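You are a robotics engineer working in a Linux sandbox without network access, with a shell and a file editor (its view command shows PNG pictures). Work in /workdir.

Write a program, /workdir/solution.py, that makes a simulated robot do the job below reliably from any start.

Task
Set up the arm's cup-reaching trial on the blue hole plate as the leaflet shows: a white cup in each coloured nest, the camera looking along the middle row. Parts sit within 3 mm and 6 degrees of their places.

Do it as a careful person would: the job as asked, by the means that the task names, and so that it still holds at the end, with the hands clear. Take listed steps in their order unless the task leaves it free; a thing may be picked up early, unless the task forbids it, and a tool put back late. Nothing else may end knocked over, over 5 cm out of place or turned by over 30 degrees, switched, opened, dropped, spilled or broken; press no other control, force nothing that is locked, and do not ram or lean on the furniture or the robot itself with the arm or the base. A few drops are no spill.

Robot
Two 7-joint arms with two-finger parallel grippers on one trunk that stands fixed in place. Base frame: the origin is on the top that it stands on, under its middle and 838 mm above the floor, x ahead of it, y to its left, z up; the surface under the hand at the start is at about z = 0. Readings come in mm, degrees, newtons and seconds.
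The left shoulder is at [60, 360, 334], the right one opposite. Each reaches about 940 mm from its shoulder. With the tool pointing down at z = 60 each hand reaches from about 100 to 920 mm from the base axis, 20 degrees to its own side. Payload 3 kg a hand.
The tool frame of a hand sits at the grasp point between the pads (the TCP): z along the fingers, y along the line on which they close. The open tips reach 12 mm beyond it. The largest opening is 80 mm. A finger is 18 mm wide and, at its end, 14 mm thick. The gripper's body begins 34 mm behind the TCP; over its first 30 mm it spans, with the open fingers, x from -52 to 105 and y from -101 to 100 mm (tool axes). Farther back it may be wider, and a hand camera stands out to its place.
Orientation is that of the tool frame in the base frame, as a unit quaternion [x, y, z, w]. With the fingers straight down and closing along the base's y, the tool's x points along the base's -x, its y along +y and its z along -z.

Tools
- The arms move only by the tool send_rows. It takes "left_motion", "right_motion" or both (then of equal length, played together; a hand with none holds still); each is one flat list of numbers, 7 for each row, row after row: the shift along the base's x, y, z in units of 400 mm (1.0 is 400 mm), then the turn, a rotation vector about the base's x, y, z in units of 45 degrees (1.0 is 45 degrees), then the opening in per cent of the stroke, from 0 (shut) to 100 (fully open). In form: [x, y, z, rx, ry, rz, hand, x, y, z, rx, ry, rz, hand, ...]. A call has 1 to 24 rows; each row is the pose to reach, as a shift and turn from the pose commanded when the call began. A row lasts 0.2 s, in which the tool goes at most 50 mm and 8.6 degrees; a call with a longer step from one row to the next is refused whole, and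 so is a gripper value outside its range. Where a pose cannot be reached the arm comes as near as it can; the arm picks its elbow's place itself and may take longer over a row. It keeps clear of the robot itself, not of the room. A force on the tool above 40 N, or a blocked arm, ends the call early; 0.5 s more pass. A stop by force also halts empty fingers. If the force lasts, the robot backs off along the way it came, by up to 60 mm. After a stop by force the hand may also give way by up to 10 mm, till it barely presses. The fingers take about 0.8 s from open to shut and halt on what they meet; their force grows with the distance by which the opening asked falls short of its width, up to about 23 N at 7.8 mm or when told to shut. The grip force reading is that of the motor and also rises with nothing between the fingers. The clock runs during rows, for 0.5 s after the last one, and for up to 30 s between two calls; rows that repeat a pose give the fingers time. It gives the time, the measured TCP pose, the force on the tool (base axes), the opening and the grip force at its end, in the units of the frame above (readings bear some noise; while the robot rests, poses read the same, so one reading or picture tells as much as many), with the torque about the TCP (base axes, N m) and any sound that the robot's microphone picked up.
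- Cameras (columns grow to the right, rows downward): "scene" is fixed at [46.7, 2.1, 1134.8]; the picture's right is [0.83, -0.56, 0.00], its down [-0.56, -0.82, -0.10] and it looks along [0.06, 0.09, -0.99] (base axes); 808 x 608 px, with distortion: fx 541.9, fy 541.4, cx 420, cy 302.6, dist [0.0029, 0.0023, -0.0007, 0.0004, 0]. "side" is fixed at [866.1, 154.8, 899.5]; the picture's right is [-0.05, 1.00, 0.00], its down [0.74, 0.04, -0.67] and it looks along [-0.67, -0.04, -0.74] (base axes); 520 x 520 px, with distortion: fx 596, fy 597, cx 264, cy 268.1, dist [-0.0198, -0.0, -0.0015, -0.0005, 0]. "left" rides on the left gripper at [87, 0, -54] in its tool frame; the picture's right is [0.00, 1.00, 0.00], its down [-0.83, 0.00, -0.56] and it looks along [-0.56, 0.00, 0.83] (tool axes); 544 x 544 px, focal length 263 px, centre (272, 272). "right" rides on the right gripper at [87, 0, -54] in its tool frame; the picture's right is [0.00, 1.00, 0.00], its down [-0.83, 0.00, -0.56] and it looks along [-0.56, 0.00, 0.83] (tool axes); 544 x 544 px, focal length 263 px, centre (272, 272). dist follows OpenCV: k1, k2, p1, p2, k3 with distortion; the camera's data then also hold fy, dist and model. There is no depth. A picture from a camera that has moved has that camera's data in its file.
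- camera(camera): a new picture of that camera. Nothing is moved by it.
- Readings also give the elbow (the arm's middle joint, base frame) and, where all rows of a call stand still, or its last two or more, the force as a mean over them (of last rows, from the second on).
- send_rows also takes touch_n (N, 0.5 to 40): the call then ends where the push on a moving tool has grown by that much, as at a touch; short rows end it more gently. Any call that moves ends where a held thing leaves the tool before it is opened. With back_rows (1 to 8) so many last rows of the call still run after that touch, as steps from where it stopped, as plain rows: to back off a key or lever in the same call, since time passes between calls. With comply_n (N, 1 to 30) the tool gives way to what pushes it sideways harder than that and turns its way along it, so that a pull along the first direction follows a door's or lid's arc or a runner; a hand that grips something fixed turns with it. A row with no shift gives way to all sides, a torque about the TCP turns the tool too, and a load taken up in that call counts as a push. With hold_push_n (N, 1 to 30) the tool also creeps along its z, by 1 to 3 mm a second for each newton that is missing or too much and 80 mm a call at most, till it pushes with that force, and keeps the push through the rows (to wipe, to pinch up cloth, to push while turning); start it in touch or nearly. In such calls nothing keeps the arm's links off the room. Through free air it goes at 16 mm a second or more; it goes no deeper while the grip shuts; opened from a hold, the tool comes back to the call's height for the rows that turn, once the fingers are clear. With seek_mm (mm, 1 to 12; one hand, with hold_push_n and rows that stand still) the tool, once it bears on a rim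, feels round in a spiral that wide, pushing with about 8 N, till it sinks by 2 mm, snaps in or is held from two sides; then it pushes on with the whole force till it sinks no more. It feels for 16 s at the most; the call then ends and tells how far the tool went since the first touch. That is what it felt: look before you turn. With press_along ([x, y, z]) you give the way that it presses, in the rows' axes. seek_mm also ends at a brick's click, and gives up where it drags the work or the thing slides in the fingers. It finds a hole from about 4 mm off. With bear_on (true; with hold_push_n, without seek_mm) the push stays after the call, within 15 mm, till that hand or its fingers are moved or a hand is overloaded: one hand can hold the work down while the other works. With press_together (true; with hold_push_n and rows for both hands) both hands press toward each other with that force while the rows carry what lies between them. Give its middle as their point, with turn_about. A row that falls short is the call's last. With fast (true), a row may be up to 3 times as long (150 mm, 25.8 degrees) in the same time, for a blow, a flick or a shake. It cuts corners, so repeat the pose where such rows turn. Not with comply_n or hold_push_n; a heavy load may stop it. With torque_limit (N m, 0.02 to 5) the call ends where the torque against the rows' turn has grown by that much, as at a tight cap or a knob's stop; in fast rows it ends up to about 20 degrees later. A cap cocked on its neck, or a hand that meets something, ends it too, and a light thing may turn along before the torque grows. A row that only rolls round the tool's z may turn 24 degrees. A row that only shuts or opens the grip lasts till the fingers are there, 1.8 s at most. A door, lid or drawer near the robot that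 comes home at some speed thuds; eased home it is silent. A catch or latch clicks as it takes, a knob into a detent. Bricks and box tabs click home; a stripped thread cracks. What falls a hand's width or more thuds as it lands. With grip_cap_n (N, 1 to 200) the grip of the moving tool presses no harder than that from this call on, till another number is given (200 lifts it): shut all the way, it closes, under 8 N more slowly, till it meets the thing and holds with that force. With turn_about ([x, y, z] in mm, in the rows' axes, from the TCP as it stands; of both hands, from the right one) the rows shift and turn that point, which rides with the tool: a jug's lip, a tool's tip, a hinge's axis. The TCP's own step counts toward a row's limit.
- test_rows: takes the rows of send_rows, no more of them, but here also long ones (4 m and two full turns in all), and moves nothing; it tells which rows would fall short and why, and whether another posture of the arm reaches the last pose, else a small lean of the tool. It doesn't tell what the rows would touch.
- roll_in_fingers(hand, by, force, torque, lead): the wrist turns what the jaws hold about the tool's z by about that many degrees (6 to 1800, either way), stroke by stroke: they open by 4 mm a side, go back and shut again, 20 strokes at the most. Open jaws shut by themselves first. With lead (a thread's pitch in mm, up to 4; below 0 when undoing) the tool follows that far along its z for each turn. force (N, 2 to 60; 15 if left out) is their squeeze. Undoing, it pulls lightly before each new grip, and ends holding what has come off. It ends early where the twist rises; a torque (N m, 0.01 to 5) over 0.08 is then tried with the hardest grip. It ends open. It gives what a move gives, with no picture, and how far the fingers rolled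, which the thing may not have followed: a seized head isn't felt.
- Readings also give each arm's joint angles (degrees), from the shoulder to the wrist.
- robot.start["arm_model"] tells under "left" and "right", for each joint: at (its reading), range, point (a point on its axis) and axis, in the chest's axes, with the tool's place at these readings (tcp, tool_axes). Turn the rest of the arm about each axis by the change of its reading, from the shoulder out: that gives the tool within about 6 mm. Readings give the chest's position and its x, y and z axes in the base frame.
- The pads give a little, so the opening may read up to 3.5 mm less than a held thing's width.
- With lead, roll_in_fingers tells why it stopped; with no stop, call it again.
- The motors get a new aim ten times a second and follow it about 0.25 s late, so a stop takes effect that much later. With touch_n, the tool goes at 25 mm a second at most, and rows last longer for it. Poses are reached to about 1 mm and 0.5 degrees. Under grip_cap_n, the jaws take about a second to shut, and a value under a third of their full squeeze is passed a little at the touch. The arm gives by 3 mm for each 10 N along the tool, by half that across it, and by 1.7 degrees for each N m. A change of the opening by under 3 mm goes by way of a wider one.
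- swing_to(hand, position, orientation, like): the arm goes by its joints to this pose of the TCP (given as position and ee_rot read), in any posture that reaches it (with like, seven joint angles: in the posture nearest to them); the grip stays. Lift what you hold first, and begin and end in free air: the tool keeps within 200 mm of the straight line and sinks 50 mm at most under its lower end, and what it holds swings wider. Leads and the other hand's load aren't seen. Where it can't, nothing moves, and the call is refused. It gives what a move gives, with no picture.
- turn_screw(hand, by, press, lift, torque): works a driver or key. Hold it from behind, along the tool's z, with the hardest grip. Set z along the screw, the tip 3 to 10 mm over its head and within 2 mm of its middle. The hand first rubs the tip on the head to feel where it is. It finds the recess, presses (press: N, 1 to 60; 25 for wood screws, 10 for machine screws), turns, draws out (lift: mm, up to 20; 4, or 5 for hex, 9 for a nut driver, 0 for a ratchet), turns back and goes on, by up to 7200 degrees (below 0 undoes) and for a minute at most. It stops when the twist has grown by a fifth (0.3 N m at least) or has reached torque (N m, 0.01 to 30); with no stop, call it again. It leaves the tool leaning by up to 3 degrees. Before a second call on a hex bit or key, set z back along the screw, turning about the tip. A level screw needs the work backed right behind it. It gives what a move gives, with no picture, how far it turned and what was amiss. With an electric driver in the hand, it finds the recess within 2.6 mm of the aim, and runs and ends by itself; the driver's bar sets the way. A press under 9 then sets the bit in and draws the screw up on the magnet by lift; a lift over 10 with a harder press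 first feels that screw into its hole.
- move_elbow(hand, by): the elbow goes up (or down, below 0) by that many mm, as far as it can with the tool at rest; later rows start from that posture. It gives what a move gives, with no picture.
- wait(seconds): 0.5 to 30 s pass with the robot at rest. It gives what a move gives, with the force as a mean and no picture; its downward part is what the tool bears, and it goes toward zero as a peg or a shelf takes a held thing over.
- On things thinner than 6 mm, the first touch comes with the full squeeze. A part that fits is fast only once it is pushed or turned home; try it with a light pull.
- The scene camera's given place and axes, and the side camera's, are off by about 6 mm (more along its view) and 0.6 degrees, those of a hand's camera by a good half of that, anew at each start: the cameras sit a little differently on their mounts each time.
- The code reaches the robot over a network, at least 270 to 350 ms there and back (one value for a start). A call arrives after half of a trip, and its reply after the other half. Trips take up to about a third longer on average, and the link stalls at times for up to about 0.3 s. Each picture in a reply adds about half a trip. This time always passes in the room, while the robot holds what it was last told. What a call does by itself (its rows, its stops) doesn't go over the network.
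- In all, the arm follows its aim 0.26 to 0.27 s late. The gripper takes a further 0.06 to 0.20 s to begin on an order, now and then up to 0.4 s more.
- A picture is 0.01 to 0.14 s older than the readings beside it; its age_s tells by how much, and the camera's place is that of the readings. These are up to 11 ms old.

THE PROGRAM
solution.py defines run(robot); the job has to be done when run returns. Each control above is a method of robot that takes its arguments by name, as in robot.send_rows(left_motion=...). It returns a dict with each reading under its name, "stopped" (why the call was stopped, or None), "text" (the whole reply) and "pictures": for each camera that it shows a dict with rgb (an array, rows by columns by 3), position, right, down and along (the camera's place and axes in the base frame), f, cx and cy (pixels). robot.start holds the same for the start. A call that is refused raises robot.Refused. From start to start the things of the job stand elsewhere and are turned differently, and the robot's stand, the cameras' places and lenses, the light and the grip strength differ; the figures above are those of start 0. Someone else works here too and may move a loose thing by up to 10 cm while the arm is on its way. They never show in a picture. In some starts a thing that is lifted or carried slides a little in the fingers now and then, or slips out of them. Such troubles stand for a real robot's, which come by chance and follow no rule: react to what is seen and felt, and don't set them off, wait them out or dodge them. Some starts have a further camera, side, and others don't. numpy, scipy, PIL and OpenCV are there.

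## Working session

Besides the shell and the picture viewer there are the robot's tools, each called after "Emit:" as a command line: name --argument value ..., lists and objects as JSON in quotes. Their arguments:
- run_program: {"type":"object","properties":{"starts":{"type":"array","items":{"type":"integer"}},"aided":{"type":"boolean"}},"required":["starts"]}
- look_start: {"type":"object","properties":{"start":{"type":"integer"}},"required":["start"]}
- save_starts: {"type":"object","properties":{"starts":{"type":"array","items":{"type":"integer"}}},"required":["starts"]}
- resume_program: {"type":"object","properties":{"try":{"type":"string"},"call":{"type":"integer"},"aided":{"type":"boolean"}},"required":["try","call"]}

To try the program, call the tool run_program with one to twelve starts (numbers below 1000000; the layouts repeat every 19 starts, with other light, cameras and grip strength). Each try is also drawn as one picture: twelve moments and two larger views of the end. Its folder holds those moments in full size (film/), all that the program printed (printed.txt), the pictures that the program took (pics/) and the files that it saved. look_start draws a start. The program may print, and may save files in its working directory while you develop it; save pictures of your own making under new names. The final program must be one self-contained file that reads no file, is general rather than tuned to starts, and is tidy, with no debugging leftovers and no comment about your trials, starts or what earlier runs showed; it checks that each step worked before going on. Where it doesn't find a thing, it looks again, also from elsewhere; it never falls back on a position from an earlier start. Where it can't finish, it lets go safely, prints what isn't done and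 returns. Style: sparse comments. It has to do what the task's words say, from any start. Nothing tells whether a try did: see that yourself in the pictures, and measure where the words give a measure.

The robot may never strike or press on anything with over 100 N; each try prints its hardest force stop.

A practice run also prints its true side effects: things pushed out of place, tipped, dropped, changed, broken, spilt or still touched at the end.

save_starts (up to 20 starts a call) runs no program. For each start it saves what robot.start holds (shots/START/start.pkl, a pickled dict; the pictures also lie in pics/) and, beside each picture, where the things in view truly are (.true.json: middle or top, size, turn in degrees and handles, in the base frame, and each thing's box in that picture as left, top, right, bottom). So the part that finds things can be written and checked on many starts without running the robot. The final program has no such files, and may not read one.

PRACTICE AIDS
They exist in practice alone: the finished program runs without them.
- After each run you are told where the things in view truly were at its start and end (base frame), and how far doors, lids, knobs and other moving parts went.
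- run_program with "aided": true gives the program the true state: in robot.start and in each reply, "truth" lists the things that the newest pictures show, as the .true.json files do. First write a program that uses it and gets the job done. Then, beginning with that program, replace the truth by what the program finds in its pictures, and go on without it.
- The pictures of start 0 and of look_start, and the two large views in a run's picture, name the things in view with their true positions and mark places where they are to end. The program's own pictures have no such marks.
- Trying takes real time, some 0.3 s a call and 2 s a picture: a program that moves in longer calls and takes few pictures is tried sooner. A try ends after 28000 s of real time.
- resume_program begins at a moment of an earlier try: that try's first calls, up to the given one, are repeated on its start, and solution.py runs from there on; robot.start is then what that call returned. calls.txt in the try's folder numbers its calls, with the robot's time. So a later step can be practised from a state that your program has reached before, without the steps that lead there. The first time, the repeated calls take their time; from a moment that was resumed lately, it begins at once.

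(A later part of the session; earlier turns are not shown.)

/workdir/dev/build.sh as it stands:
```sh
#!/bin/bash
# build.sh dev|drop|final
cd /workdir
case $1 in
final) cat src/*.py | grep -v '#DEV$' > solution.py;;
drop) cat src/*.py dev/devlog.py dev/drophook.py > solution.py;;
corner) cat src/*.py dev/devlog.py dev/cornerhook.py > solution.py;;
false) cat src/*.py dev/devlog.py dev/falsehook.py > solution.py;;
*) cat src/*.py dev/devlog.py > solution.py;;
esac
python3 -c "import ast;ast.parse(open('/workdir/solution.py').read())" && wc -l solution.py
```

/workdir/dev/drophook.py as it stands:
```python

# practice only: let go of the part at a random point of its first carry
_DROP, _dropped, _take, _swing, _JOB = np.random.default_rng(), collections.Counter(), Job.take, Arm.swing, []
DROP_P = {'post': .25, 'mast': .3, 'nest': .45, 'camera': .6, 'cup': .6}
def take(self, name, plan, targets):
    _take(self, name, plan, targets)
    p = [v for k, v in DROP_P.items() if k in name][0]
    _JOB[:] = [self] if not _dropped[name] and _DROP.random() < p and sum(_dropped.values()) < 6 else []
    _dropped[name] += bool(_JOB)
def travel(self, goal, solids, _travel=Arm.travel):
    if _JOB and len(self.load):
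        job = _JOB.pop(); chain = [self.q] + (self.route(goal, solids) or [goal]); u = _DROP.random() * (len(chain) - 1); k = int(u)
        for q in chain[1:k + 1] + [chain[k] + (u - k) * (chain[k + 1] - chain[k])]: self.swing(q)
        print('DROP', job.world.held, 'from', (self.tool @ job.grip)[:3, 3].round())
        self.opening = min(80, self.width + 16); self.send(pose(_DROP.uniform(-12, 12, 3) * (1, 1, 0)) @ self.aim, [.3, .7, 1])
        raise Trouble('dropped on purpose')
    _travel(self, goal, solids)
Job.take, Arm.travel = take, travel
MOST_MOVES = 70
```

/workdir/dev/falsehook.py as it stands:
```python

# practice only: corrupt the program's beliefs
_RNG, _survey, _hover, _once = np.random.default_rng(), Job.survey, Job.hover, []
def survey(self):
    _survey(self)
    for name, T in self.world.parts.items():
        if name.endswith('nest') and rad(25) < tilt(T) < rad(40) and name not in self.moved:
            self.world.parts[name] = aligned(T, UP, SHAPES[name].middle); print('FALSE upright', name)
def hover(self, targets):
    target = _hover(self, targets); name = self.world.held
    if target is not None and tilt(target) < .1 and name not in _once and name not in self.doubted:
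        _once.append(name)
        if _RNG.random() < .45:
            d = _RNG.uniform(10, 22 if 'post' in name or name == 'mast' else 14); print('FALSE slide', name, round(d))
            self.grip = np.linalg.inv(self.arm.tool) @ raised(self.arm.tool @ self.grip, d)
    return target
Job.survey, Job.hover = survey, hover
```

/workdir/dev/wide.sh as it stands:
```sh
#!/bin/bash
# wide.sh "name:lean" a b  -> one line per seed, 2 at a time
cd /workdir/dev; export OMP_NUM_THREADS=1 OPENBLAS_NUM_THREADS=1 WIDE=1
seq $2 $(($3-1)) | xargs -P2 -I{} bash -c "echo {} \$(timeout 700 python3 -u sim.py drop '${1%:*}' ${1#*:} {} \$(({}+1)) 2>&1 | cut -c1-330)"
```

```bash
cd /workdir; sed -n 1461,1910p solution.py
```

```text
            free = arm_room(arm.hand, follow(arm.hand, arm.q[None], path)[0], solids) > -12
            free &= room > min(room[0] - 2, 30)
            if free[0]:
                arm.slide(path[free.cumprod().sum() - 1], 25)

    def park(self, arm):
        if np.abs(arm.q - PARKED).max() > .1:
            arm.travel(PARKED, self.obstacles(arm))

    def use(self, hand):
        self.park(self.arms[OTHER[hand]])
        self.arm = self.arms[hand]
        return self.arm

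    # ---- looking

    def picture(self, arm):
        other, world = self.arms[OTHER[arm.hand]], self.world
        reply = self.robot.camera(camera=arm.hand)
        view = View(reply['pictures'][arm.hand], arm.hand, arm.width, world.mounts[arm.hand],
                    arm_solids(arm.hand, arm.q)[:12] + arm_solids(other.hand, other.q))
        if world.plate is not None:
            world.calibrate([view])
        self.camera_views = self.camera_views[-11:] + [view]
        return view

    def sweep(self, round_number):
        """Takes pictures from all over the table; each later round takes them from other places."""
        views = []
        for hand in sorted(SIDE, key=lambda hand: hand != self.arm.hand):
            arm = self.use(hand)
            for x, y, yaw in SURVEY[hand]:
                solids = self.obstacles(arm)
                for doubt in (round_number > 0, 1, 1, 1):
                    shift = doubt * self.rng.uniform(-1, 1, 3) * (60, 60, 50)
                    low = 50 * doubt * (self.world.leaflet is not None)
                    T = pose((x + shift[0], y + shift[1], 302 - low), pointing_down(rad(yaw + shift[2]), rad(-17)))
                    q = arm.best_posture(T, solids) if ball_room(solids, T, hand_balls(80)) > 15 else None
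                    if q is not None:
                        break
                try:
                    if q is not None:
                        arm.travel(q, solids)
                        if arm.opening < 70:
                            arm.set_fingers(80)
                        views.append(self.picture(arm))
                except Trouble as trouble:
                    print(trouble)
        return views

    def survey(self):
        """Finds the plate, the leaflet's stand and every part."""
        world, world.views = self.world, []
        for round_number in range(4):
            world.views = world.views[-9:] + self.sweep(round_number)
            world.find_furniture()
            if world.plate is not None and world.leaflet is not None:
                world.search(DOUBTFUL - .02 * round_number)
                if not world.missing():
                    self.unsure = False
                    return
        lacking = ['plate'] if world.plate is None else ['leaflet'] if world.leaflet is None else world.missing()
        raise Stuck(f'I cannot find the {", ".join(lacking)}')

    def check(self, name):
        """Takes a close picture, to see that the parts in it are still there, and tells exactly where this one is."""
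        view, world = self.picture(self.arm), self.world
        tracks = {other: world.track(other, view, other == name) for other in {name, *world.tops()}}
        gone = [other for other, (_, score) in tracks.items()
                if score is not None and score < (GONE if other == name else GONE / 1.8)]
        if gone:
            self.camera_views = [view]
            for other in gone:
                world.lose(other)
            raise Trouble(f'not where expected: {", ".join(gone)}')
        return tracks[name][0]

    def check_lens(self):
        """Looks at the trial camera from in front of its lens, and notes where it points."""
        world, T = self.world, self.world.parts['camera']
        front = np.arctan2(T[1, 1], T[0, 1])
        outlooks = itertools.product(rad(np.arange(-60, 61, 15)), rad([0, 15, 30]), (60, 90))
        yaws, pitches, backs = np.array(list(outlooks)).T
        tools = pose(spot(T, (0, 0, 55)), pointing_down(front + yaws, pitches)) @ pose(np.outer(-backs, UP))
        for hand in (self.arm.hand, OTHER[self.arm.hand]):
            costs = hand_costs(tools, self.arms[hand].opening, world.solids()) + yaws ** 2 - 2 * pitches
            _, k, _ = best_station(hand, tools, costs, world.solids(), self.arms[hand].q, backed)
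            if k is not None:
                arm = self.use(hand)
                arm.travel(arm.best_posture(tools[k], self.obstacles(arm)), self.obstacles(arm))
                seen = fit_lens(self.check('camera'), self.camera_views[-1:], world.hiding('camera'))[0]
                world.parts['camera'] = pose(T[:3, 3], seen[:3, :3])
                return

    # ---- taking and setting down

    def holding(self):
        return self.world.held is not None and abs(self.arm.width - self.plan.width + 1) < 5

    def keep_hold(self):
        if not self.holding():
            raise Trouble(f'the {self.world.held} slipped out')

    def take(self, name, plan, targets):
        world, arm, self.plan, self.targets = self.world, self.use(plan.hand), plan, targets
        self.failures.append((plan.hand, world.parts[name] @ plan.hold))
        arm.travel(plan.entry, self.obstacles(arm))
        arm.set_fingers(plan.opening)
        expected = world.parts[name]
        T = self.check(name)
        T = world.parts[name] = fit_lens(T, self.camera_views, world.hiding(name), 25)[0] if name == 'camera' else T
        tool = aligned(expected, T[:3, 2], np.zeros(3))
        tool = pose(T[:3, 3], tool[:3, :3]) @ plan.hold
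        if ball_room(lens_solids(name, T), tool, hand_balls(plan.width)) < 1:
            raise Trouble('the lens is in the way of the fingers')
        self.unsure = True
        arm.slide(tool, touch_n=4)
        if apart(arm.tool, tool) > 5:
            arm.slide(backed(tool, STANDOFF))
            raise Trouble(f'the hand met something on its way to the {name}')
        arm.settle(tool, 1.8)
        arm.set_fingers(0, grip_cap_n=14 if SHAPES[name] is CUP else 200)
        world.held, self.source = name, (tool, world.parts.pop(name))
        self.grip = squared(np.linalg.inv(arm.tool) @ T, name == 'camera')
        if not self.holding():
            arm.set_fingers(plan.opening)
            arm.slide(backed(tool, STANDOFF))
            raise Trouble(f'the fingers did not close on the {name} as they should')
        balls = part_balls(name)
        arm.load = np.c_[carry(self.grip, balls[:, :3]), balls[:, 3] + 1]
        if not arm.slide(raised(tool, LIFT), 10) or not self.holding():
            raise Trouble(f'the {name} did not come up')
        self.failures.pop()
        self.moved.append(name)
        if name == world.trapped:
            world.trapped, self.cleared = None, []

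    def push(self, name, hand, entry, start, stroke):
        world, arm = self.world, self.use(hand)
        self.cleared.append(name)
        arm.set_fingers(0)
        self.failures.append((hand, start))
        arm.travel(entry, self.obstacles(arm))
        self.failures.pop()
        T = self.check(name)
        start = pose(spot(T - world.parts[name], SHAPES[name].middle)) @ start
        self.unsure = True
        if arm.slide(start, touch_n=3):
            arm.slide(pose(stroke) @ start, touch_n=6)
            world.parts[name] = pose(gap(start, arm.tool)[0] * (.9, .9, 0)) @ T
        arm.slide(raised(pose(-4 * unit(stroke)) @ arm.tool, LIFT), 12)

    def hover(self, targets):
        """Carries the held part over the best of the targets, and returns that one."""
        arm, world = self.arm, self.world
        tools = targets @ np.linalg.inv(self.grip)
        costs = hand_costs(tools, self.plan.opening - 2, world.solids(), steepest=rad(90), margin=.6)
        if world.held == 'camera':
            costs += np.arccos(np.clip(targets[:, :3, 1] @ world.plate[:3, 1], -1, 1))
        for _, failed in self.failures:
            costs += [2 * np.exp(-3 * np.sum(gap(tool, failed)[1] ** 2)) for tool in tools]
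        _, k, q = best_station(arm.hand, tools, costs, world.solids(), arm.q, raised)
        if k is None:
            return None
        self.failures.append((arm.hand, tools[k]))
        arm.travel(q, self.obstacles(arm))
        self.failures.pop()
        self.keep_hold()
        self.grip, score = fit_in_hand(world.held, arm.tool, self.grip, self.picture(arm), world.hiding())
        if score < GONE and world.held not in self.doubted:
            self.doubted.append(world.held)
            raise Askew(f'the {world.held} does not sit in the fingers as expected')
        return targets[k] if tilt(targets[k]) < .1 else self.laid_down(tools[k], targets[k])

    def laid_down(self, tool, target):
        """Where the held part comes to lie if the hand keeps its planned turn, however the part has moved in it."""
        T, points = tool @ self.grip, part_balls(self.world.held)[:, :3]
        return raised(T, max(carry(target, points)[:, 2].min() - carry(T, points)[:, 2].min(), 1 - self.hand_room(T)))

    def hand_room(self, target):
        return ball_room(self.world.solids(), target @ np.linalg.inv(self.grip), hand_balls(self.plan.opening - 2))

    def lower(self, target, socket):
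        """Sets the held part down at the target, and tells how far off it the hand stays."""
        arm = self.arm
        tool = target @ np.linalg.inv(self.grip)
        over = raised(tool, (socket or 9 * (target[2, 3] > 30)) + 4)
        if arm.slide(over, touch_n=4):
            arm.settle(over, .8)
        self.keep_hold()
        arm.stay(11, hold_push_n=8 if socket else 4, press_along=[0, 0, -1])
        if socket and arm.tool[2, 3] - tool[2, 3] > 3:
            arm.stay(4, hold_push_n=12, seek_mm=4, press_along=[0, 0, -1])
        arm.aim = arm.tool
        self.keep_hold()
        return gap(tool, arm.tool)[0]

    def slid_down(self, miss):
        """Whether a part that seems to have stopped short is seen to hang lower in the fingers by as much."""
        world, tool, view = self.world, self.arm.tool, self.picture(self.arm)
        as_grasped, as_slid = (fit_held(world.held, tool, raised(tool @ self.grip, -drop), view, world.hiding())[1]
                               for drop in (0., miss))
        return as_slid > max(as_grasped + .05, GONE)

    def release(self):
        arm, world = self.arm, self.world
        name, T, wide = world.held, arm.tool @ self.grip, min(self.plan.width + 34, 80)
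        room = ball_room(world.solids(), backed(arm.tool, np.arange(0, STANDOFF, 10)), hand_balls(wide)).min()
        arm.set_fingers(wide if room > 7 else self.plan.opening, grip_cap_n=200)
        world.held, arm.load, world.parts[name] = None, NO_LOAD, T
        self.camera_views = [] if name == 'camera' else self.camera_views
        if not arm.slide(backed(arm.tool, STANDOFF), 14):
            raise Trouble(f'the hand met something as it left the {name}')

    def put(self, targets):
        """Puts the held part at one of the targets. False if it is still in the hand."""
        world, name, asides = self.world, self.world.held, iter((0, 3.5, -3.5))
        for _ in range(3):
            try:
                target = self.hover(targets)
            except Refusal:
                continue
            if target is None:
                return False
            if self.hand_room(target) < .3:
                continue
            socket = SHAPES[name].peg * (tilt(target) < .1)
            aside = np.cross(self.arm.tool[:3, 1], UP) * (next(asides) if socket else 0)
            *drift, miss = self.lower(pose(aside) @ target, socket)
            astray, allowed = miss > 3 and np.hypot(*drift) > 5, 9.5 if socket else 6 if tilt(target) < .1 else 20
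            if not astray and (miss < allowed or self.slid_down(miss)):
                self.release()
                world.parts[name] = target
                found = self.check(name)
                seated = socket and alike(SHAPES[name], target, found, 7 if abs(miss) < 2.5 else 3.5, rad(5))
                world.parts[name] = target if seated else found
                self.unsure = abs(miss) > 3.5
                return True
            self.failures.append((self.arm.hand, self.arm.tool))
            self.arm.slide(raised(self.arm.tool, 40), 10)
        return False

    def put_anywhere(self):
        world, name = self.world, self.world.held
        tool, T = self.source
        back = self.laid_down(tool, T)
        for targets in [standing_places(name, world), *lying_places(name, world, back, True), T[None], back[None]]:
            if len(targets) and self.put(targets):
                return
        raise Stuck(f'I find no place for the {name}')

    # ---- deciding

    def plan_for(self, name, targets, T=None, without=()):
        T = self.world.parts[name] if T is None else T
        if not len(targets):
            return NO_PLAN
        return plan_move(name, T, targets, self.world.solids(name, *without), self.postures(), self.failures)

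    def graspable(self, name):
        return self.plan_for(name, self.world.parts[name][None]).hand

    def way_aside(self, name):
        world, T = self.world, self.world.parts[name]
        if not self.graspable(name):
            return None
        lying, tried = lying_places(name, world, T, True), 4 * self.moved.count(name)
        choices = [standing_places(name, world)] + (lying[tried:] + lying[:tried])[:8]
        for targets in choices + lying_places(name, world, T, True, 180)[:4 * (tilt(T) > rad(150))]:
            plan = self.plan_for(name, targets)
            if plan.hand:
                return functools.partial(self.take, name, plan, targets)

    def way_home(self, name, step):
        """The next move that brings the part nearer to its place: straight there, or to where it is better to grasp."""
        world, seat = self.world, self.world.seat(step)

        def straight(T):
            best = self.plan_for(name, seat[None], T) if name == 'camera' else NO_PLAN, seat[None]
            if not best[0].hand or best[0].cost > 5 and apart(seat, T) >= 5:
                plan = self.plan_for(name, seat @ SPINS, T)
                if plan.cost + 1.5 < best[0].cost:
                    best = plan, seat @ SPINS
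            return best

        T = world.parts[name]
        best = straight(T)
        bar = best[0].cost - 2
        may_regrasp = tilt(T) > rad(45) and (best[0].hand or self.graspable(name))
        for targets in lying_places(name, world, T, False) if may_regrasp else []:
            if bar < 7.5:
                break
            onward = straight(targets[0])[0].cost
            plan = self.plan_for(name, targets) if onward < bar else NO_PLAN
            if plan.hand:
                best, bar = (plan, targets), onward - .5
        return best[0].hand and functools.partial(self.take, name, *best)

    def neighbours(self, name, among, points, reach):
        middles = {other: spot(self.world.parts[other], SHAPES[other].middle) for other in among if other != name}
        spans = {other: min(np.hypot(*(middle - point)[:2]) for point in points) for other, middle in middles.items()}
        return sorted((other for other in spans if spans[other] < reach), key=spans.get)

    def in_the_way(self, name, step):
        """A part that rests on this one, blocks the step's place, or would be shut in by the step."""
        world, seat = self.world, self.world.seat(step)
        if name not in world.tops():
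            return max(world.stack(name), key=lambda other: world.parts[other][2, 3])
        for other in self.neighbours(name, world.unplaced(), [seat[:3, 3]], 110):
            T, solids = world.parts[other], world.solids(name, other)
            if ball_room(part_solids(other, T), raised(seat, np.arange(0, 100, 8)), part_balls(name)).min() < 2.5:
                return other
            afterwards = lift_cost(other, T, solids + part_solids(name, seat))
            if afterwards > EASY and afterwards > lift_cost(other, T, solids) + 1:
                return other

    def part_for(self, step):
        world = self.world
        names = [name for name in world.parts if name.startswith(STEPS[step][0]) and name not in world.placed()]
        return min(names, key=lambda name: (name not in world.tops(), apart(world.parts[name], world.seat(step))))

    def way_by_push(self, name):
        if self.cleared.count(name) < 10:
            push = plan_push(name, self.world.parts[name], self.world.solids(name), self.postures(), self.failures)
            return push and functools.partial(self.push, name, *push)

    def dig_out(self, name):
        """For a part that no hand gets at: moves a loose neighbour, pushes the part, or else takes a tower down."""
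        world, T, world.trapped = self.world, self.world.parts[name], name
        tops = self.neighbours(name, world.tops(), [spot(T, SHAPES[name].middle)], 170)
        loose = [top for top in tops if top in world.unplaced()]
        in_vain = {top: lift_cost(name, T, world.solids(name, *world.stack(top))) > EASY for top in tops}
        tops = [top for top in tops if top not in self.cleared]
        tops.sort(key=lambda top: (in_vain[top], top not in loose))
        easy = [top for top in tops if top in loose and not in_vain[top]]
        for other in easy + [name] + [top for top in tops if top not in easy]:
            move = other != name and self.way_aside(other)
            if move:
                self.cleared.append(other)
            move = move or other in loose + [name] and self.way_by_push(other)
            if move:
                return move

    def make_room(self, name, step):
        """Moves the loose part that is most in the way, or this one itself, into the open; they take turns."""
        world, seat = self.world, self.world.seat(step)
        if self.way_aside(name):
            near = self.neighbours(name, world.unplaced(), [world.parts[name][:3, 3], seat[:3, 3]], 170)
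            near.sort(key=lambda other: self.plan_for(name, seat @ SPINS, without=[other]).cost)
            return first(self.way_aside(other) for other in sorted(near[:1] + [name] + near[1:], key=self.moved.count))

    def next_move(self, steps):
        step, name = steps[0], self.part_for(steps[0])
        other = self.world.trapped
        if other == name or other not in self.world.unplaced():
            other = self.in_the_way(name, step)
            for twin in steps[1:]:
                if other == STEPS[twin][0] and name.endswith('nest') and other.endswith('nest'):
                    step, name = twin, other
                    other = self.in_the_way(name, step)
        move = (other and (self.way_aside(other) or self.dig_out(other))
                or self.way_home(name, step) or self.make_room(name, step) or self.dig_out(name))
        if not move:
            raise Stuck(f'I find no way to grasp the {name}')
        return move

    def deliver(self):
        name = self.world.held
        try:
            if not self.put(self.targets):
                self.put_anywhere()
        except Askew:
            if self.put(self.source[1][None]):
                self.world.lose(name)
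            raise
        if name == 'camera' and tilt(self.world.parts[name]) < .1:
            self.check_lens()

    def steps_left(self):
        return [step for step in range(len(STEPS)) if self.world.plate is None or not self.world.occupant(step)]

    def recover(self):
        """After trouble: keeps what is still held, and draws the hand up out of the parts."""
        arm, world = self.arm, self.world
        if world.held and not self.holding():
            world.held, arm.load, self.unsure = None, NO_LOAD, True
            arm.set_fingers(self.plan.opening, grip_cap_n=200)
        self.unsure |= bool(world.missing())
        self.rise(arm, 200 + 60 * bool(world.held))

    def build(self):
        for arm in self.arms.values():
            self.rise(arm, 330)
            if arm.tool[0, 3] > 520:
                arm.slide(pose((500, arm.tool[1, 3], 350), arm.tool[:3, :3]))
        inspected = False
        for _ in range(MOST_MOVES):
            try:
                if not self.world.held:
                    if self.unsure or not (self.steps_left() or inspected):
                        self.survey()
                        inspected = True
                    if not self.steps_left():
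                        return
                    inspected = False
                    self.next_move(self.steps_left())()
                if self.world.held:
                    self.deliver()
            except Trouble as trouble:
                print(trouble)
                self.recover()
        raise Stuck('too many moves went wrong')

    def let_go(self):
        """Sets down whatever is still held, and takes both hands out of the way."""
        for action in (self.put_anywhere, self.set_down_here):
            with contextlib.suppress(Trouble, Stuck):
                if self.holding():
                    action()
        for arm in sorted(self.arms.values(), key=lambda arm: arm is not self.arm):
            with contextlib.suppress(Trouble):
                self.rise(arm, 220)
                self.park(arm)

    def set_down_here(self):
        self.arm.slide(raised(self.arm.tool, -self.arm.tool[2, 3]), touch_n=3)
        self.release()


def squared(grip, keep_heading):
    """A part's pose in the tool's frame, once the pads have centred it between them."""
    pivot = np.array([0, 0, -grip[:3, 3] @ grip[:3, 2]])
    grip = aligned(grip, grip[:3, 2] * (1, 0, 1), pivot)
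    grip[1, 3] = 0
    return grip if keep_heading else grip @ spin(2, -np.arctan2(grip[1, 0], grip[1, 1]))


def run(robot):
    job = Job(robot)
    try:
        job.build()
    except Exception as reason:
        print(f'Giving up: {reason}.')
        print('Not done:', ', '.join(STEPS[step][0] for step in job.steps_left()) or 'the last check')
    else:
        print('The trial is set up.')
    finally:
        job.let_go()
```

```bash
cd /workdir; cp solution.py /tmp/final_039.py; cp -r src /tmp/src_039; md5sum solution.py; pgrep -af 'sim.py|wide.sh' | head
```

```text
c9f02f0ac595bd1b02c02afd0b7640f9  solution.py
```

Emit:
run_program --starts '[1012,1013,1014,1015,1016,1017]'

```text
start 1012: the program ran to its end; ended at 444 s after 219 calls; force stops 1, the hardest at 40 N; side effects: none; picture: runs/039_start1012/film.png
truly, at the start (base frame, mm): short post middle [255.0, 10.0, 26.0], turned 10.0 degrees; red cup nest middle [330.0, 171.0, 14.0], turned -96.0 degrees; white trial cup middle [260.0, 323.0, 25.0], turned 41.0 degrees; medium post middle [182.0, 16.0, 35.0], turned -115.0 degrees; yellow cup nest middle [97.0, 101.0, 15.0], turned -55.0 degrees; white trial cup middle [518.0, 320.0, 25.0], turned 73.0 degrees; tall post middle [101.0, 33.0, 47.0], turned -18.0 degrees; green cup nest middle [139.0, -77.0, 15.0], turned 66.0 degrees; white trial cup middle [436.0, 196.0, 25.0], turned -28.0 degrees; camera mast middle [415.0, -215.0, 69.0], turned -90.0 degrees; white trial camera middle [418.0, -113.0, 39.0], turned 42.0 degrees; leaflet middle [594.0, -31.0, 133.0], turned -93.0 degrees; cell camera head middle [877.0, 431.0, 123.0], turned to 0.0 degrees (shut -90.0, open 90.0); camera lead middle [802.0, 521.0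, 19.0]; cell camera lens middle [898.0, 406.0, 132.0], turned to -0.1 degrees (shut -15.0, open 60.0)
truly, at the end (base frame, mm): short post middle [255.0, -45.0, 26.0], turned -65.0 degrees; red cup nest middle [256.0, -45.0, 49.0], turned -11.0 degrees; white trial cup middle [366.0, 10.0, 104.0], turned 41.0 degrees; medium post middle [365.0, 10.0, 39.0], turned -100.0 degrees; yellow cup nest middle [365.0, 10.0, 74.0], turned -130.0 degrees; white trial cup middle [366.0, -100.0, 129.0], turned 57.0 degrees; tall post middle [365.0, -100.0, 51.0], turned -34.0 degrees; green cup nest middle [365.0, -100.0, 99.0], turned 64.0 degrees; white trial cup middle [256.0, -45.0, 79.0], turned -29.0 degrees; camera mast middle [310.0, 120.0, 69.0], turned -75.0 degrees; white trial camera middle [310.0, 117.0, 158.0], turned 1.0 degrees
truly, parts that move: cell camera head turns from -90 (shut) to 90 (open) degrees: 0 at the start, 0 to 0 on the way, 0 at the end; cell camera lens turns from -15 (shut) to 60 (open) degrees: -0.1 at the start, -0.1 to -0.1 on the way, -0.1 at the end; tester lid clamp turns from 0 (shut) to 90 (open) degrees: 90 at the start, 90 to 90 on the way, 90 at the end; tester lid turns from 0 (shut) to 100 (open) degrees: -0 at the start, -0 to -0 on the way, -0 at the end; sprung pin bed slides from 0 (shut) to 1 (open) mm: -0 at the start, -0 to -0 on the way, -0 at the end
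The trial is set up.

start 1013: the program ran to its end; ended at 450 s after 219 calls; force stops 0; side effects: none; picture: runs/039_start1013/film.png
truly, at the start (base frame, mm): short post middle [119.0, -136.0, 22.0], turned -47.0 degrees; red cup nest middle [124.0, -17.0, 15.0], turned 160.0 degrees; white trial cup middle [98.0, 185.0, 25.0], turned -5.0 degrees; medium post middle [23.0, -127.0, 35.0], turned -89.0 degrees; yellow cup nest middle [424.0, 10.0, 15.0], turned 104.0 degrees; white trial cup middle [340.0, 335.0, 25.0], turned 1.0 degrees; tall post middle [99.0, 67.0, 47.0], turned -85.0 degrees; green cup nest middle [317.0, 189.0, 15.0], turned -75.0 degrees; white trial cup middle [429.0, 324.0, 25.0], turned -40.0 degrees; camera mast middle [415.0, -215.0, 69.0], turned -90.0 degrees; white trial camera middle [412.0, 235.0, 43.0], turned -90.0 degrees; leaflet middle [624.0, 1.0, 133.0], turned -89.0 degrees; camera lead middle [802.0, 521.0, 19.0]; cell camera head middle [877.0, 431.0, 123.0], turned to 0.0 degrees (shut -90.0, open 90.0); cell camera lens middle [898.0, 405.0, 132.0], turned to -0.1 degrees (shut -15.0, open 60.0); cell camera middle [876.0, 451.0, 87.0], turned -90.0 degrees
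truly, at the end (base frame, mm): short post middle [255.0, -45.0, 26.0], turned -47.0 degrees; red cup nest middle [255.0, -45.0, 49.0], turned 130.0 degrees; white trial cup middle [255.0, -46.0, 79.0], turned -6.0 degrees; medium post middle [365.0, 10.0, 39.0], turned -58.0 degrees; yellow cup nest middle [365.0, 10.0, 74.0], turned 60.0 degrees; white trial cup middle [366.0, -100.0, 129.0], turned -29.0 degrees; tall post middle [365.0, -100.0, 51.0], turned -130.0 degrees; green cup nest middle [365.0, -100.0, 99.0], turned -150.0 degrees; white trial cup middle [366.0, 10.0, 104.0], turned -55.0 degrees; camera mast middle [310.0, 120.0, 69.0], turned -76.0 degrees; white trial camera middle [310.0, 117.0, 158.0], turned -1.0 degrees
truly, parts that move: cell camera head turns from -90 (shut) to 90 (open) degrees: 0 at the start, 0 to 0 on the way, 0 at the end; cell camera lens turns from -15 (shut) to 60 (open) degrees: -0.1 at the start, -0.1 to -0.1 on the way, -0.1 at the end; tester lid clamp turns from 0 (shut) to 90 (open) degrees: 90 at the start, 90 to 90 on the way, 90 at the end; tester lid turns from 0 (shut) to 100 (open) degrees: -0 at the start, -0 to -0 on the way, -0 at the end; sprung pin bed slides from 0 (shut) to 1 (open) mm: -0 at the start, -0 to -0 on the way, -0 at the end
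The trial is set up.

start 1014: the program ran to its end; ended at 544 s after 266 calls; force stops 0; side effects: none; picture: runs/039_start1014/film.png
truly, at the start (base frame, mm): short post middle [332.0, -314.0, 22.0], turned 121.0 degrees; red cup nest middle [323.0, 309.0, 15.0], turned 114.0 degrees; white trial cup middle [105.0, 208.0, 25.0], turned 47.0 degrees; medium post middle [91.0, -48.0, 35.0], turned 171.0 degrees; yellow cup nest middle [162.0, 48.0, 15.0], turned 108.0 degrees; white trial cup middle [491.0, 318.0, 25.0], turned 176.0 degrees; tall post middle [433.0, -135.0, 47.0], turned 11.0 degrees; green cup nest middle [197.0, -43.0, 14.0], turned 55.0 degrees; white trial cup middle [407.0, 355.0, 25.0], turned -20.0 degrees; camera mast middle [415.0, -215.0, 69.0], turned -90.0 degrees; white trial camera middle [445.0, -47.0, 24.0], turned 80.0 degrees; leaflet middle [577.0, 13.0, 133.0], turned -91.0 degrees; cell camera head middle [877.0, 431.0, 123.0], turned to 0.0 degrees (shut -90.0, open 90.0); cell camera lens middle [898.0, 406.0, 132.0], turned to -0.1 degrees (shut -15.0, open 60.0); cell camera middle [876.0, 452.0, 87.0], turned -90.0 degrees; camera lead middle [802.0, 521.0, 19.0]
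truly, at the end (base frame, mm): short post middle [255.0, -45.0, 26.0], turned 151.0 degrees; red cup nest middle [255.0, -45.0, 49.0], turned 99.0 degrees; white trial cup middle [255.0, -45.0, 79.0], turned 137.0 degrees; medium post middle [365.0, 10.0, 39.0], turned -129.0 degrees; yellow cup nest middle [365.0, 10.0, 74.0], turned 49.0 degrees; white trial cup middle [366.0, 10.0, 104.0], turned 86.0 degrees; tall post middle [365.0, -100.0, 51.0], turned -19.0 degrees; green cup nest middle [365.0, -100.0, 99.0], turned 41.0 degrees; white trial cup middle [366.0, -99.0, 129.0], turned -95.0 degrees; camera mast middle [310.0, 120.0, 69.0], turned -75.0 degrees; white trial camera middle [310.0, 117.0, 158.0], turned 1.0 degrees
truly, parts that move: cell camera head turns from -90 (shut) to 90 (open) degrees: 0 at the start, 0 to 0 on the way, 0 at the end; cell camera lens turns from -15 (shut) to 60 (open) degrees: -0.1 at the start, -0.1 to -0.1 on the way, -0.1 at the end; tester lid clamp turns from 0 (shut) to 90 (open) degrees: 90 at the start, 90 to 90 on the way, 90 at the end; tester lid turns from 0 (shut) to 100 (open) degrees: -0 at the start, -0 to -0 on the way, -0 at the end; sprung pin bed slides from 0 (shut) to 1 (open) mm: -0 at the start, -0 to -0 on the way, -0 at the end
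not where expected: red nest
The trial is set up.

start 1015: the program ran to its end; ended at 462 s after 226 calls; force stops 0; side effects: none; picture: runs/039_start1015/film.png
truly, at the start (base frame, mm): short post middle [347.0, -251.0, 22.0], turned 157.0 degrees; red cup nest middle [347.0, 198.0, 14.0], turned -72.0 degrees; white trial cup middle [476.0, 279.0, 25.0], turned 102.0 degrees; medium post middle [162.0, 18.0, 35.0], turned 26.0 degrees; yellow cup nest middle [512.0, 369.0, 15.0], turned 67.0 degrees; white trial cup middle [430.0, 189.0, 25.0], turned -60.0 degrees; tall post middle [177.0, 78.0, 47.0], turned 6.0 degrees; green cup nest middle [210.0, -90.0, 14.0], turned -111.0 degrees; white trial cup middle [412.0, 364.0, 25.0], turned 116.0 degrees; camera mast middle [415.0, -215.0, 69.0], turned -90.0 degrees; white trial camera middle [453.0, 84.0, 21.0], turned 102.0 degrees; leaflet middle [618.0, -68.0, 133.0], turned -80.0 degrees; cell camera head middle [877.0, 431.0, 123.0], turned to 0.0 degrees (shut -90.0, open 90.0); camera lead middle [802.0, 521.0, 19.0]
truly, at the end (base frame, mm): short post middle [255.0, -45.0, 26.0], turned 157.0 degrees; red cup nest middle [255.0, -45.0, 49.0], turned -147.0 degrees; white trial cup middle [365.0, 10.0, 104.0], turned 86.0 degrees; medium post middle [365.0, 10.0, 39.0], turned 101.0 degrees; yellow cup nest middle [365.0, 10.0, 74.0], turned 22.0 degrees; white trial cup middle [255.0, -45.0, 79.0], turned -120.0 degrees; tall post middle [365.0, -100.0, 51.0], turned 65.0 degrees; green cup nest middle [365.0, -100.0, 99.0], turned -124.0 degrees; white trial cup middle [365.0, -100.0, 129.0], turned 41.0 degrees; camera mast middle [310.0, 120.0, 69.0],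 turned -75.0 degrees; white trial camera middle [310.0, 117.0, 158.0], turned 0.0 degrees
truly, parts that move: cell camera head turns from -90 (shut) to 90 (open) degrees: 0 at the start, 0 to 0 on the way, 0 at the end; tester lid clamp turns from 0 (shut) to 90 (open) degrees: 90 at the start, 90 to 90 on the way, 90 at the end
The trial is set up.

start 1016: the program ran to its end; ended at 440 s after 221 calls; force stops 0; side effects: none; picture: runs/039_start1016/film.png
truly, at the start (base frame, mm): short post middle [183.0, 63.0, 22.0], turned -141.0 degrees; red cup nest middle [431.0, 81.0, 15.0], turned 148.0 degrees; white trial cup middle [169.0, 149.0, 25.0], turned -98.0 degrees; medium post middle [433.0, -9.0, 35.0], turned -139.0 degrees; yellow cup nest middle [307.0, 199.0, 14.0], turned 156.0 degrees; white trial cup middle [269.0, 347.0, 25.0], turned -66.0 degrees; tall post middle [319.0, -174.0, 47.0], turned 52.0 degrees; green cup nest middle [53.0, 149.0, 15.0], turned -92.0 degrees; white trial cup middle [480.0, 305.0, 25.0], turned 31.0 degrees; camera mast middle [415.0, -215.0, 69.0], turned -90.0 degrees; white trial camera middle [386.0, 185.0, 29.0], turned -179.0 degrees; leaflet middle [620.0, -47.0, 133.0], turned -81.0 degrees; camera lead middle [802.0, 521.0, 19.0]; cell camera head middle [877.0, 431.0, 123.0], turned to 0.0 degrees (shut -90.0, open 90.0); cell camera lens middle [898.0, 405.0, 132.0], turned to -0.1 degrees (shut -15.0, open 60.0); cell camera middle [876.0, 451.0, 87.0], turned -90.0 degrees
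truly, at the end (base frame, mm): short post middle [255.0, -45.0, 26.0], turned -96.0 degrees; red cup nest middle [256.0, -45.0, 49.0], turned 148.0 degrees; white trial cup middle [255.0, -44.0, 79.0], turned -113.0 degrees; medium post middle [365.0, 10.0, 39.0], turned -109.0 degrees; yellow cup nest middle [365.0, 10.0, 74.0], turned 108.0 degrees; white trial cup middle [366.0, -99.0, 129.0], turned -21.0 degrees; tall post middle [365.0, -100.0, 51.0], turned 97.0 degrees; green cup nest middle [365.0, -100.0, 99.0], turned -170.0 degrees; white trial cup middle [365.0, 10.0, 104.0], turned 31.0 degrees; camera mast middle [310.0, 120.0, 69.0], turned -75.0 degrees; white trial camera middle [310.0, 117.0, 158.0], turned -1.0 degrees
truly, parts that move: cell camera head turns from -90 (shut) to 90 (open) degrees: 0 at the start, 0 to 0 on the way, 0 at the end; cell camera lens turns from -15 (shut) to 60 (open) degrees: -0.1 at the start, -0.1 to -0.1 on the way, -0.1 at the end; tester lid clamp turns from 0 (shut) to 90 (open) degrees: 90 at the start, 90 to 90 on the way, 90 at the end; tester lid turns from 0 (shut) to 100 (open) degrees: -0 at the start, -0 to -0 on the way, -0 at the end; sprung pin bed slides from 0 (shut) to 1 (open) mm: -0 at the start, -0 to -0 on the way, -0 at the end
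The trial is set up.

start 1017: the program ran to its end; ended at 520 s after 242 calls; force stops 0; side effects: none; picture: runs/039_start1017/film.png
truly, at the start (base frame, mm): short post middle [180.0, -39.0, 13.0], turned 87.0 degrees; red cup nest middle [264.0, 168.0, 14.0], turned -158.0 degrees; white trial cup middle [250.0, 320.0, 25.0], turned -159.0 degrees; medium post middle [235.0, -289.0, 35.0], turned -1.0 degrees; yellow cup nest middle [126.0, 72.0, 15.0], turned -46.0 degrees; white trial cup middle [402.0, 330.0, 25.0], turned 23.0 degrees; tall post middle [447.0, -63.0, 13.0], turned -96.0 degrees; green cup nest middle [141.0, -109.0, 15.0], turned 164.0 degrees; white trial cup middle [374.0, 187.0, 25.0], turned -63.0 degrees; camera mast middle [415.0, -215.0, 69.0], turned -90.0 degrees; white trial camera middle [517.0, 367.0, 39.0], turned 123.0 degrees; leaflet middle [616.0, -64.0, 133.0], turned -81.0 degrees; camera lead middle [802.0, 521.0, 19.0]
truly, at the end (base frame, mm): short post middle [255.0, -45.0, 26.0], turned 161.0 degrees; red cup nest middle [255.0, -45.0, 49.0], turned 20.0 degrees; white trial cup middle [365.0, -100.0, 129.0], turned -144.0 degrees; medium post middle [365.0, 10.0, 39.0], turned -45.0 degrees; yellow cup nest middle [366.0, 10.0, 74.0], turned -135.0 degrees; white trial cup middle [365.0, 10.0, 104.0], turned -66.0 degrees; tall post middle [365.0, -100.0, 51.0], turned 57.0 degrees; green cup nest middle [366.0, -100.0, 99.0], turned 74.0 degrees; white trial cup middle [255.0, -46.0, 79.0], turned -138.0 degrees; camera mast middle [310.0, 120.0, 69.0], turned -45.0 degrees; white trial camera middle [310.0, 117.0, 158.0], turned 1.0 degrees
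truly, parts that move: tester lid clamp turns from 0 (shut) to 90 (open) degrees: 90 at the start, 90 to 90 on the way, 90 at the end; cell camera head turns from -90 (shut) to 90 (open) degrees: 0 at the start, 0 to 0 on the way, 0 at the end; tester lid turns from 0 (shut) to 100 (open) degrees: -0 at the start, -0 to -0 on the way, -0 at the end; sprung pin bed slides from 0 (shut) to 1 (open) mm: -0 at the start, -0 to -0 on the way, -0 at the end
The trial is set up.
```

```bash
cd /workdir; ls runs/039_start1012; grep -n -i -E 'stop|force' runs/039_start1012/calls.txt | head -20; head -c 1500 runs/039_start1012/calls.txt
```

```text
calls.txt
film
film.png
pics
printed.txt
solution.py
1 0.9 s send_rows
2 2.8 s send_rows
3 4.4 s send_rows
4 6.3 s swing_to
5 11.2 s swing_to
6 11.5 s camera
7 14.0 s swing_to
8 14.3 s camera
9 16.8 s swing_to
10 17.1 s camera
11 20.2 s swing_to
12 20.6 s camera
13 24.3 s swing_to
14 27.8 s swing_to
15 28.1 s camera
16 29.9 s swing_to
17 30.2 s camera
18 32.0 s swing_to
19 32.4 s camera
20 34.8 s swing_to
21 35.1 s camera
22 38.3 s swing_to
23 38.6 s camera
24 56.6 s swing_to
25 58.0 s send_rows
26 58.4 s camera
27 62.4 s send_rows
28 64.2 s send_rows
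29 66.3 s send_rows
30 68.5 s swing_to
31 68.9 s camera
32 71.9 s send_rows
33 75.0 s send_rows
34 76.9 s send_rows
35 78.7 s send_rows
36 79.0 s camera
37 82.9 s swing_to
38 84.2 s send_rows
39 84.5 s camera
40 88.5 s send_rows
41 89.8 s send_rows
42 92.0 s send_rows
43 93.5 s swing_to
44 95.6 s swing_to
45 95.9 s camera
46 99.8 s send_rows
47 100.8 s send_rows
48 101.9 s send_rows
49 104.9 s send_rows
50 106.8 s send_rows
51 108.8 s send_rows
52 109.2 s camera
53 111.6 s swing_to
54 112.9 s send_rows
55 113.2 s camera
56 117.3 s send_rows
57 118.5 s send_rows
58 120.6 s send_rows
59 123.3 s swing_to
60 123.6 s camera
61 126.7 s send_rows
62 129.3 s send_rows
63 130.8 s send_rows
64 132.7 s send_rows
65 133.0 s camera
66 137.0 s swing_to
67 138.5 s send_rows
68 138.8 s camera
69 142.9 s send_rows
70 144.1 s send_rows
71 146.4 s send_rows
72 148.7 s swing_to
73 150.7 s swing_to
74 151.1 s camera
75 154.2 s send_rows
76 157.2 s send_rows
77 159.3 s send_rows
78 161.2 s send_rows
79
```

View /workdir/runs/039_start1012/film.png

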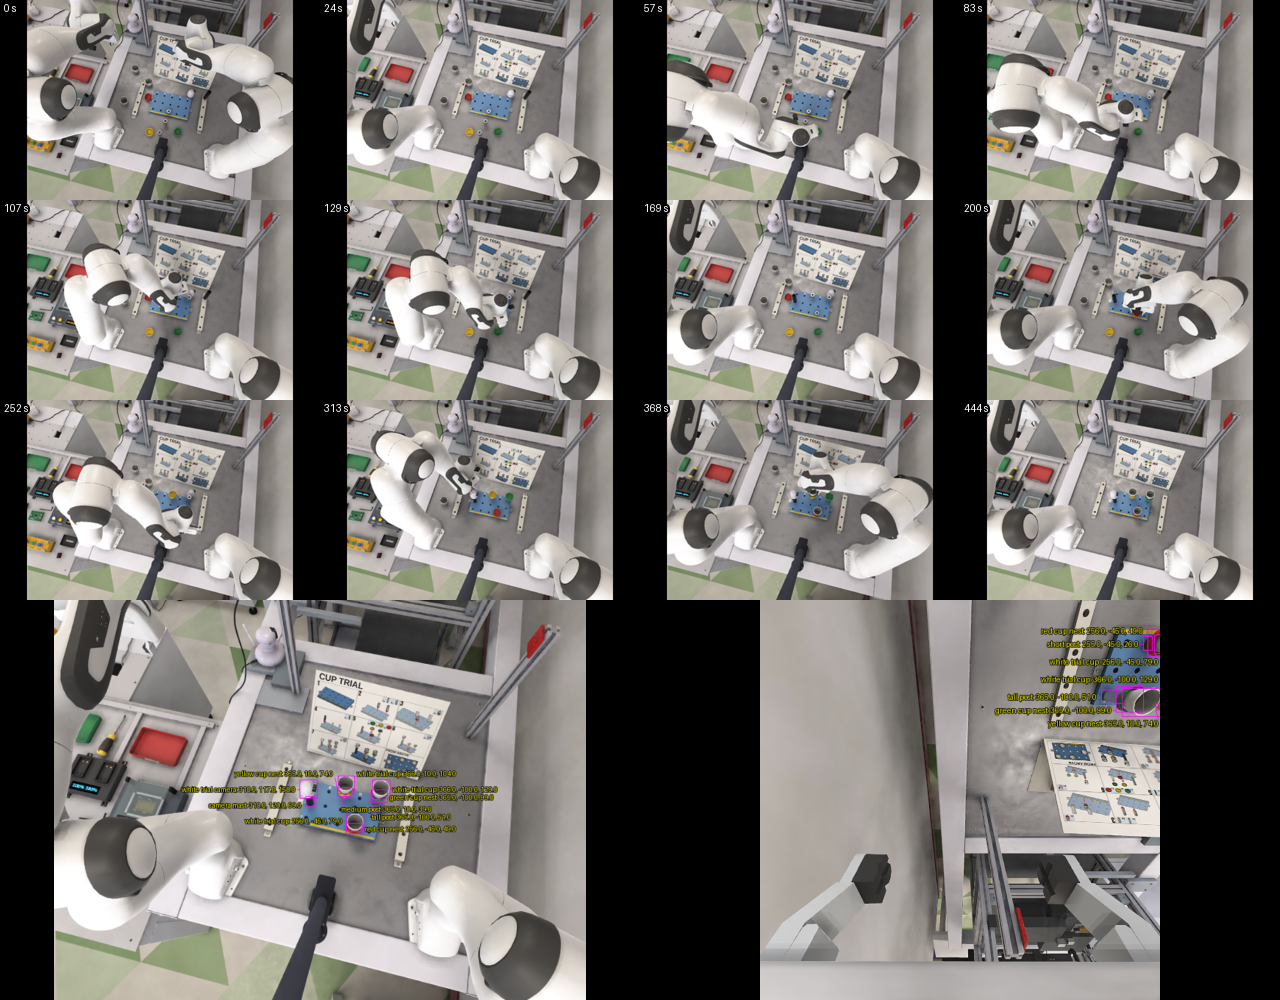

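```bash
cd /workdir; dev/build.sh dev; cat dev/devlog.py; cat dev/s2.sh
```

```text
1943 solution.py

import builtins, pickle, time
np.set_printoptions(suppress=True, precision=2, linewidth=200)
_LOG, _FILE, _SWINGS = [], open('log.txt', 'w'), []
def print(*a):
    builtins.print(*a, file=_FILE, flush=True)
    if str(a[0]).startswith(('Giving', 'Not done', 'The trial', 'cpu')): builtins.print(*a)
def DEV_LOG(job, arm, view, reply):
    w = job.world
    _LOG.append(dict(hand=arm.hand, q=arm.q, tool=arm.tool, width=arm.width, other_q=job.arms[OTHER[arm.hand]].q, mount=w.mounts[arm.hand], plate=w.plate,
                     leaflet=w.leaflet, parts=dict(w.parts), held=w.held, grip=job.grip, t=arm.t, truth=reply.get('truth')))
    print('   picture', len(_LOG) - 1, None if w.plate is None else w.plate[:3, 3].round(2), w.mounts[arm.hand][:3, 3].round(1))
def DEV_SAVE(job):
    pickle.dump(_LOG, open('log.pkl', 'wb')); print('cpu', round(time.process_time()))
#!/bin/bash
# very short account: moves and troubles
for d in /workdir/runs/$1; do echo "== $(basename $d)"; python3 - $d <<'PY'
import sys,re
out='';pic=0
for l in open(sys.argv[1]+'/log.txt'):
    l=l.rstrip()
    if l.startswith('   picture'): pic=int(l.split()[1])
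    if l.startswith('MOVE'):
        m=re.match(r'MOVE (.*) (left|right) (\S+) to \[(.*?)\] (\d+) hold \[.*\] (\S+)',l); out+=f" | {m[1].replace(' ','')[:9]} {m[2][0]}{m[3]}>{','.join(x.rstrip('.') for x in m[4].split())} p{float(m[6]):.0f}"
    elif l.startswith('PUSH'): out+=' | '+re.sub(r'\s+',' ',l.replace('.',''))
    elif 'lowered' in l:
        z=float(l.split()[-1].strip('[]') or l.split()[-2]); out+=f' L{z}' if abs(z)>2.5 else ''
    elif 'lens check' in l: out+=' lens'+l.strip(' ]').split()[-1]
    elif 'seek' in l: out+=' SEEK'
    elif l.startswith('found') and out: out+=' {'+re.sub(r'\s+',' ',re.sub(r'\.\d\b|\.(?=[ \]])','',l[6:]))+f' #{pic}}}'
    elif l.startswith(('dropped','cpu')): pass
    elif not l.startswith((' ','found','again')): out+='\n  ! '+l[:90]+f' #{pic}'
o=[]
for x in out.split('\n'):
    if x not in o[-4:]: o.append(x)
print('\n'.join(o))
PY
done
```

Emit:
run_program --starts '[1012]' --aided true

```text
start 1012: the program ran to its end; ended at 520 s after 252 calls; force stops 0; side effects: none; picture: runs/040_start1012/film.png
truly, at the start (base frame, mm): short post middle [255.0, 10.0, 26.0], turned 10.0 degrees; red cup nest middle [330.0, 171.0, 14.0], turned -96.0 degrees; white trial cup middle [260.0, 323.0, 25.0], turned 41.0 degrees; medium post middle [182.0, 16.0, 35.0], turned -115.0 degrees; yellow cup nest middle [97.0, 101.0, 15.0], turned -55.0 degrees; white trial cup middle [518.0, 320.0, 25.0], turned 73.0 degrees; tall post middle [101.0, 33.0, 47.0], turned -18.0 degrees; green cup nest middle [139.0, -77.0, 15.0], turned 66.0 degrees; white trial cup middle [436.0, 196.0, 25.0], turned -28.0 degrees; camera mast middle [415.0, -215.0, 69.0], turned -90.0 degrees; white trial camera middle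 [418.0, -113.0, 39.0], turned 42.0 degrees; leaflet middle [594.0, -31.0, 133.0], turned -93.0 degrees; cell camera head middle [877.0, 431.0, 123.0], turned to 0.0 degrees (shut -90.0, open 90.0); camera lead middle [802.0, 521.0, 19.0]; cell camera lens middle [898.0, 406.0, 132.0], turned to -0.1 degrees (shut -15.0, open 60.0)
truly, at the end (base frame, mm): short post middle [255.0, -45.0, 26.0], turned -4.0 degrees; red cup nest middle [255.0, -45.0, 49.0], turned 79.0 degrees; white trial cup middle [365.0, 10.0, 104.0], turned -4.0 degrees; medium post middle [365.0, 10.0, 39.0], turned -169.0 degrees; yellow cup nest middle [366.0, 10.0, 74.0], turned -145.0 degrees; white trial cup middle [366.0, -100.0, 129.0], turned 58.0 degrees; tall post middle [365.0, -100.0, 51.0], turned -33.0 degrees; green cup nest middle [365.0, -101.0, 99.0], turned 81.0 degrees; white trial cup middle [255.0, -45.0, 79.0], turned -58.0 degrees; camera mast middle [310.0, 120.0, 69.0], turned -75.0 degrees; white trial camera middle [310.0, 117.0, 158.0], turned 0.0 degrees
truly, parts that move: cell camera head turns from -90 (shut) to 90 (open) degrees: 0 at the start, 0 to 0 on the way, 0 at the end; cell camera lens turns from -15 (shut) to 60 (open) degrees: -0.1 at the start, -0.1 to -0.1 on the way, -0.1 at the end; tester lid clamp turns from 0 (shut) to 90 (open) degrees: 90 at the start, 90 to 90 on the way, 90 at the end; tester lid turns from 0 (shut) to 100 (open) degrees: -0 at the start, -0 to -0 on the way, -0 at the end; sprung pin bed slides from 0 (shut) to 1 (open) mm: -0 at the start, -0 to -0 on the way, -0 at the end
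The trial is set up.
cpu 65
```

```bash
cd /workdir; dev/build.sh final; md5sum solution.py; ls runs/040_start1012; grep -n -i -E 'stop' runs/040_start1012/printed.txt | head -20
```

```text
1908 solution.py
c9f02f0ac595bd1b02c02afd0b7640f9  solution.py
calls.txt
film
film.png
log.pkl
log.txt
pics
printed.txt
solution.py
```

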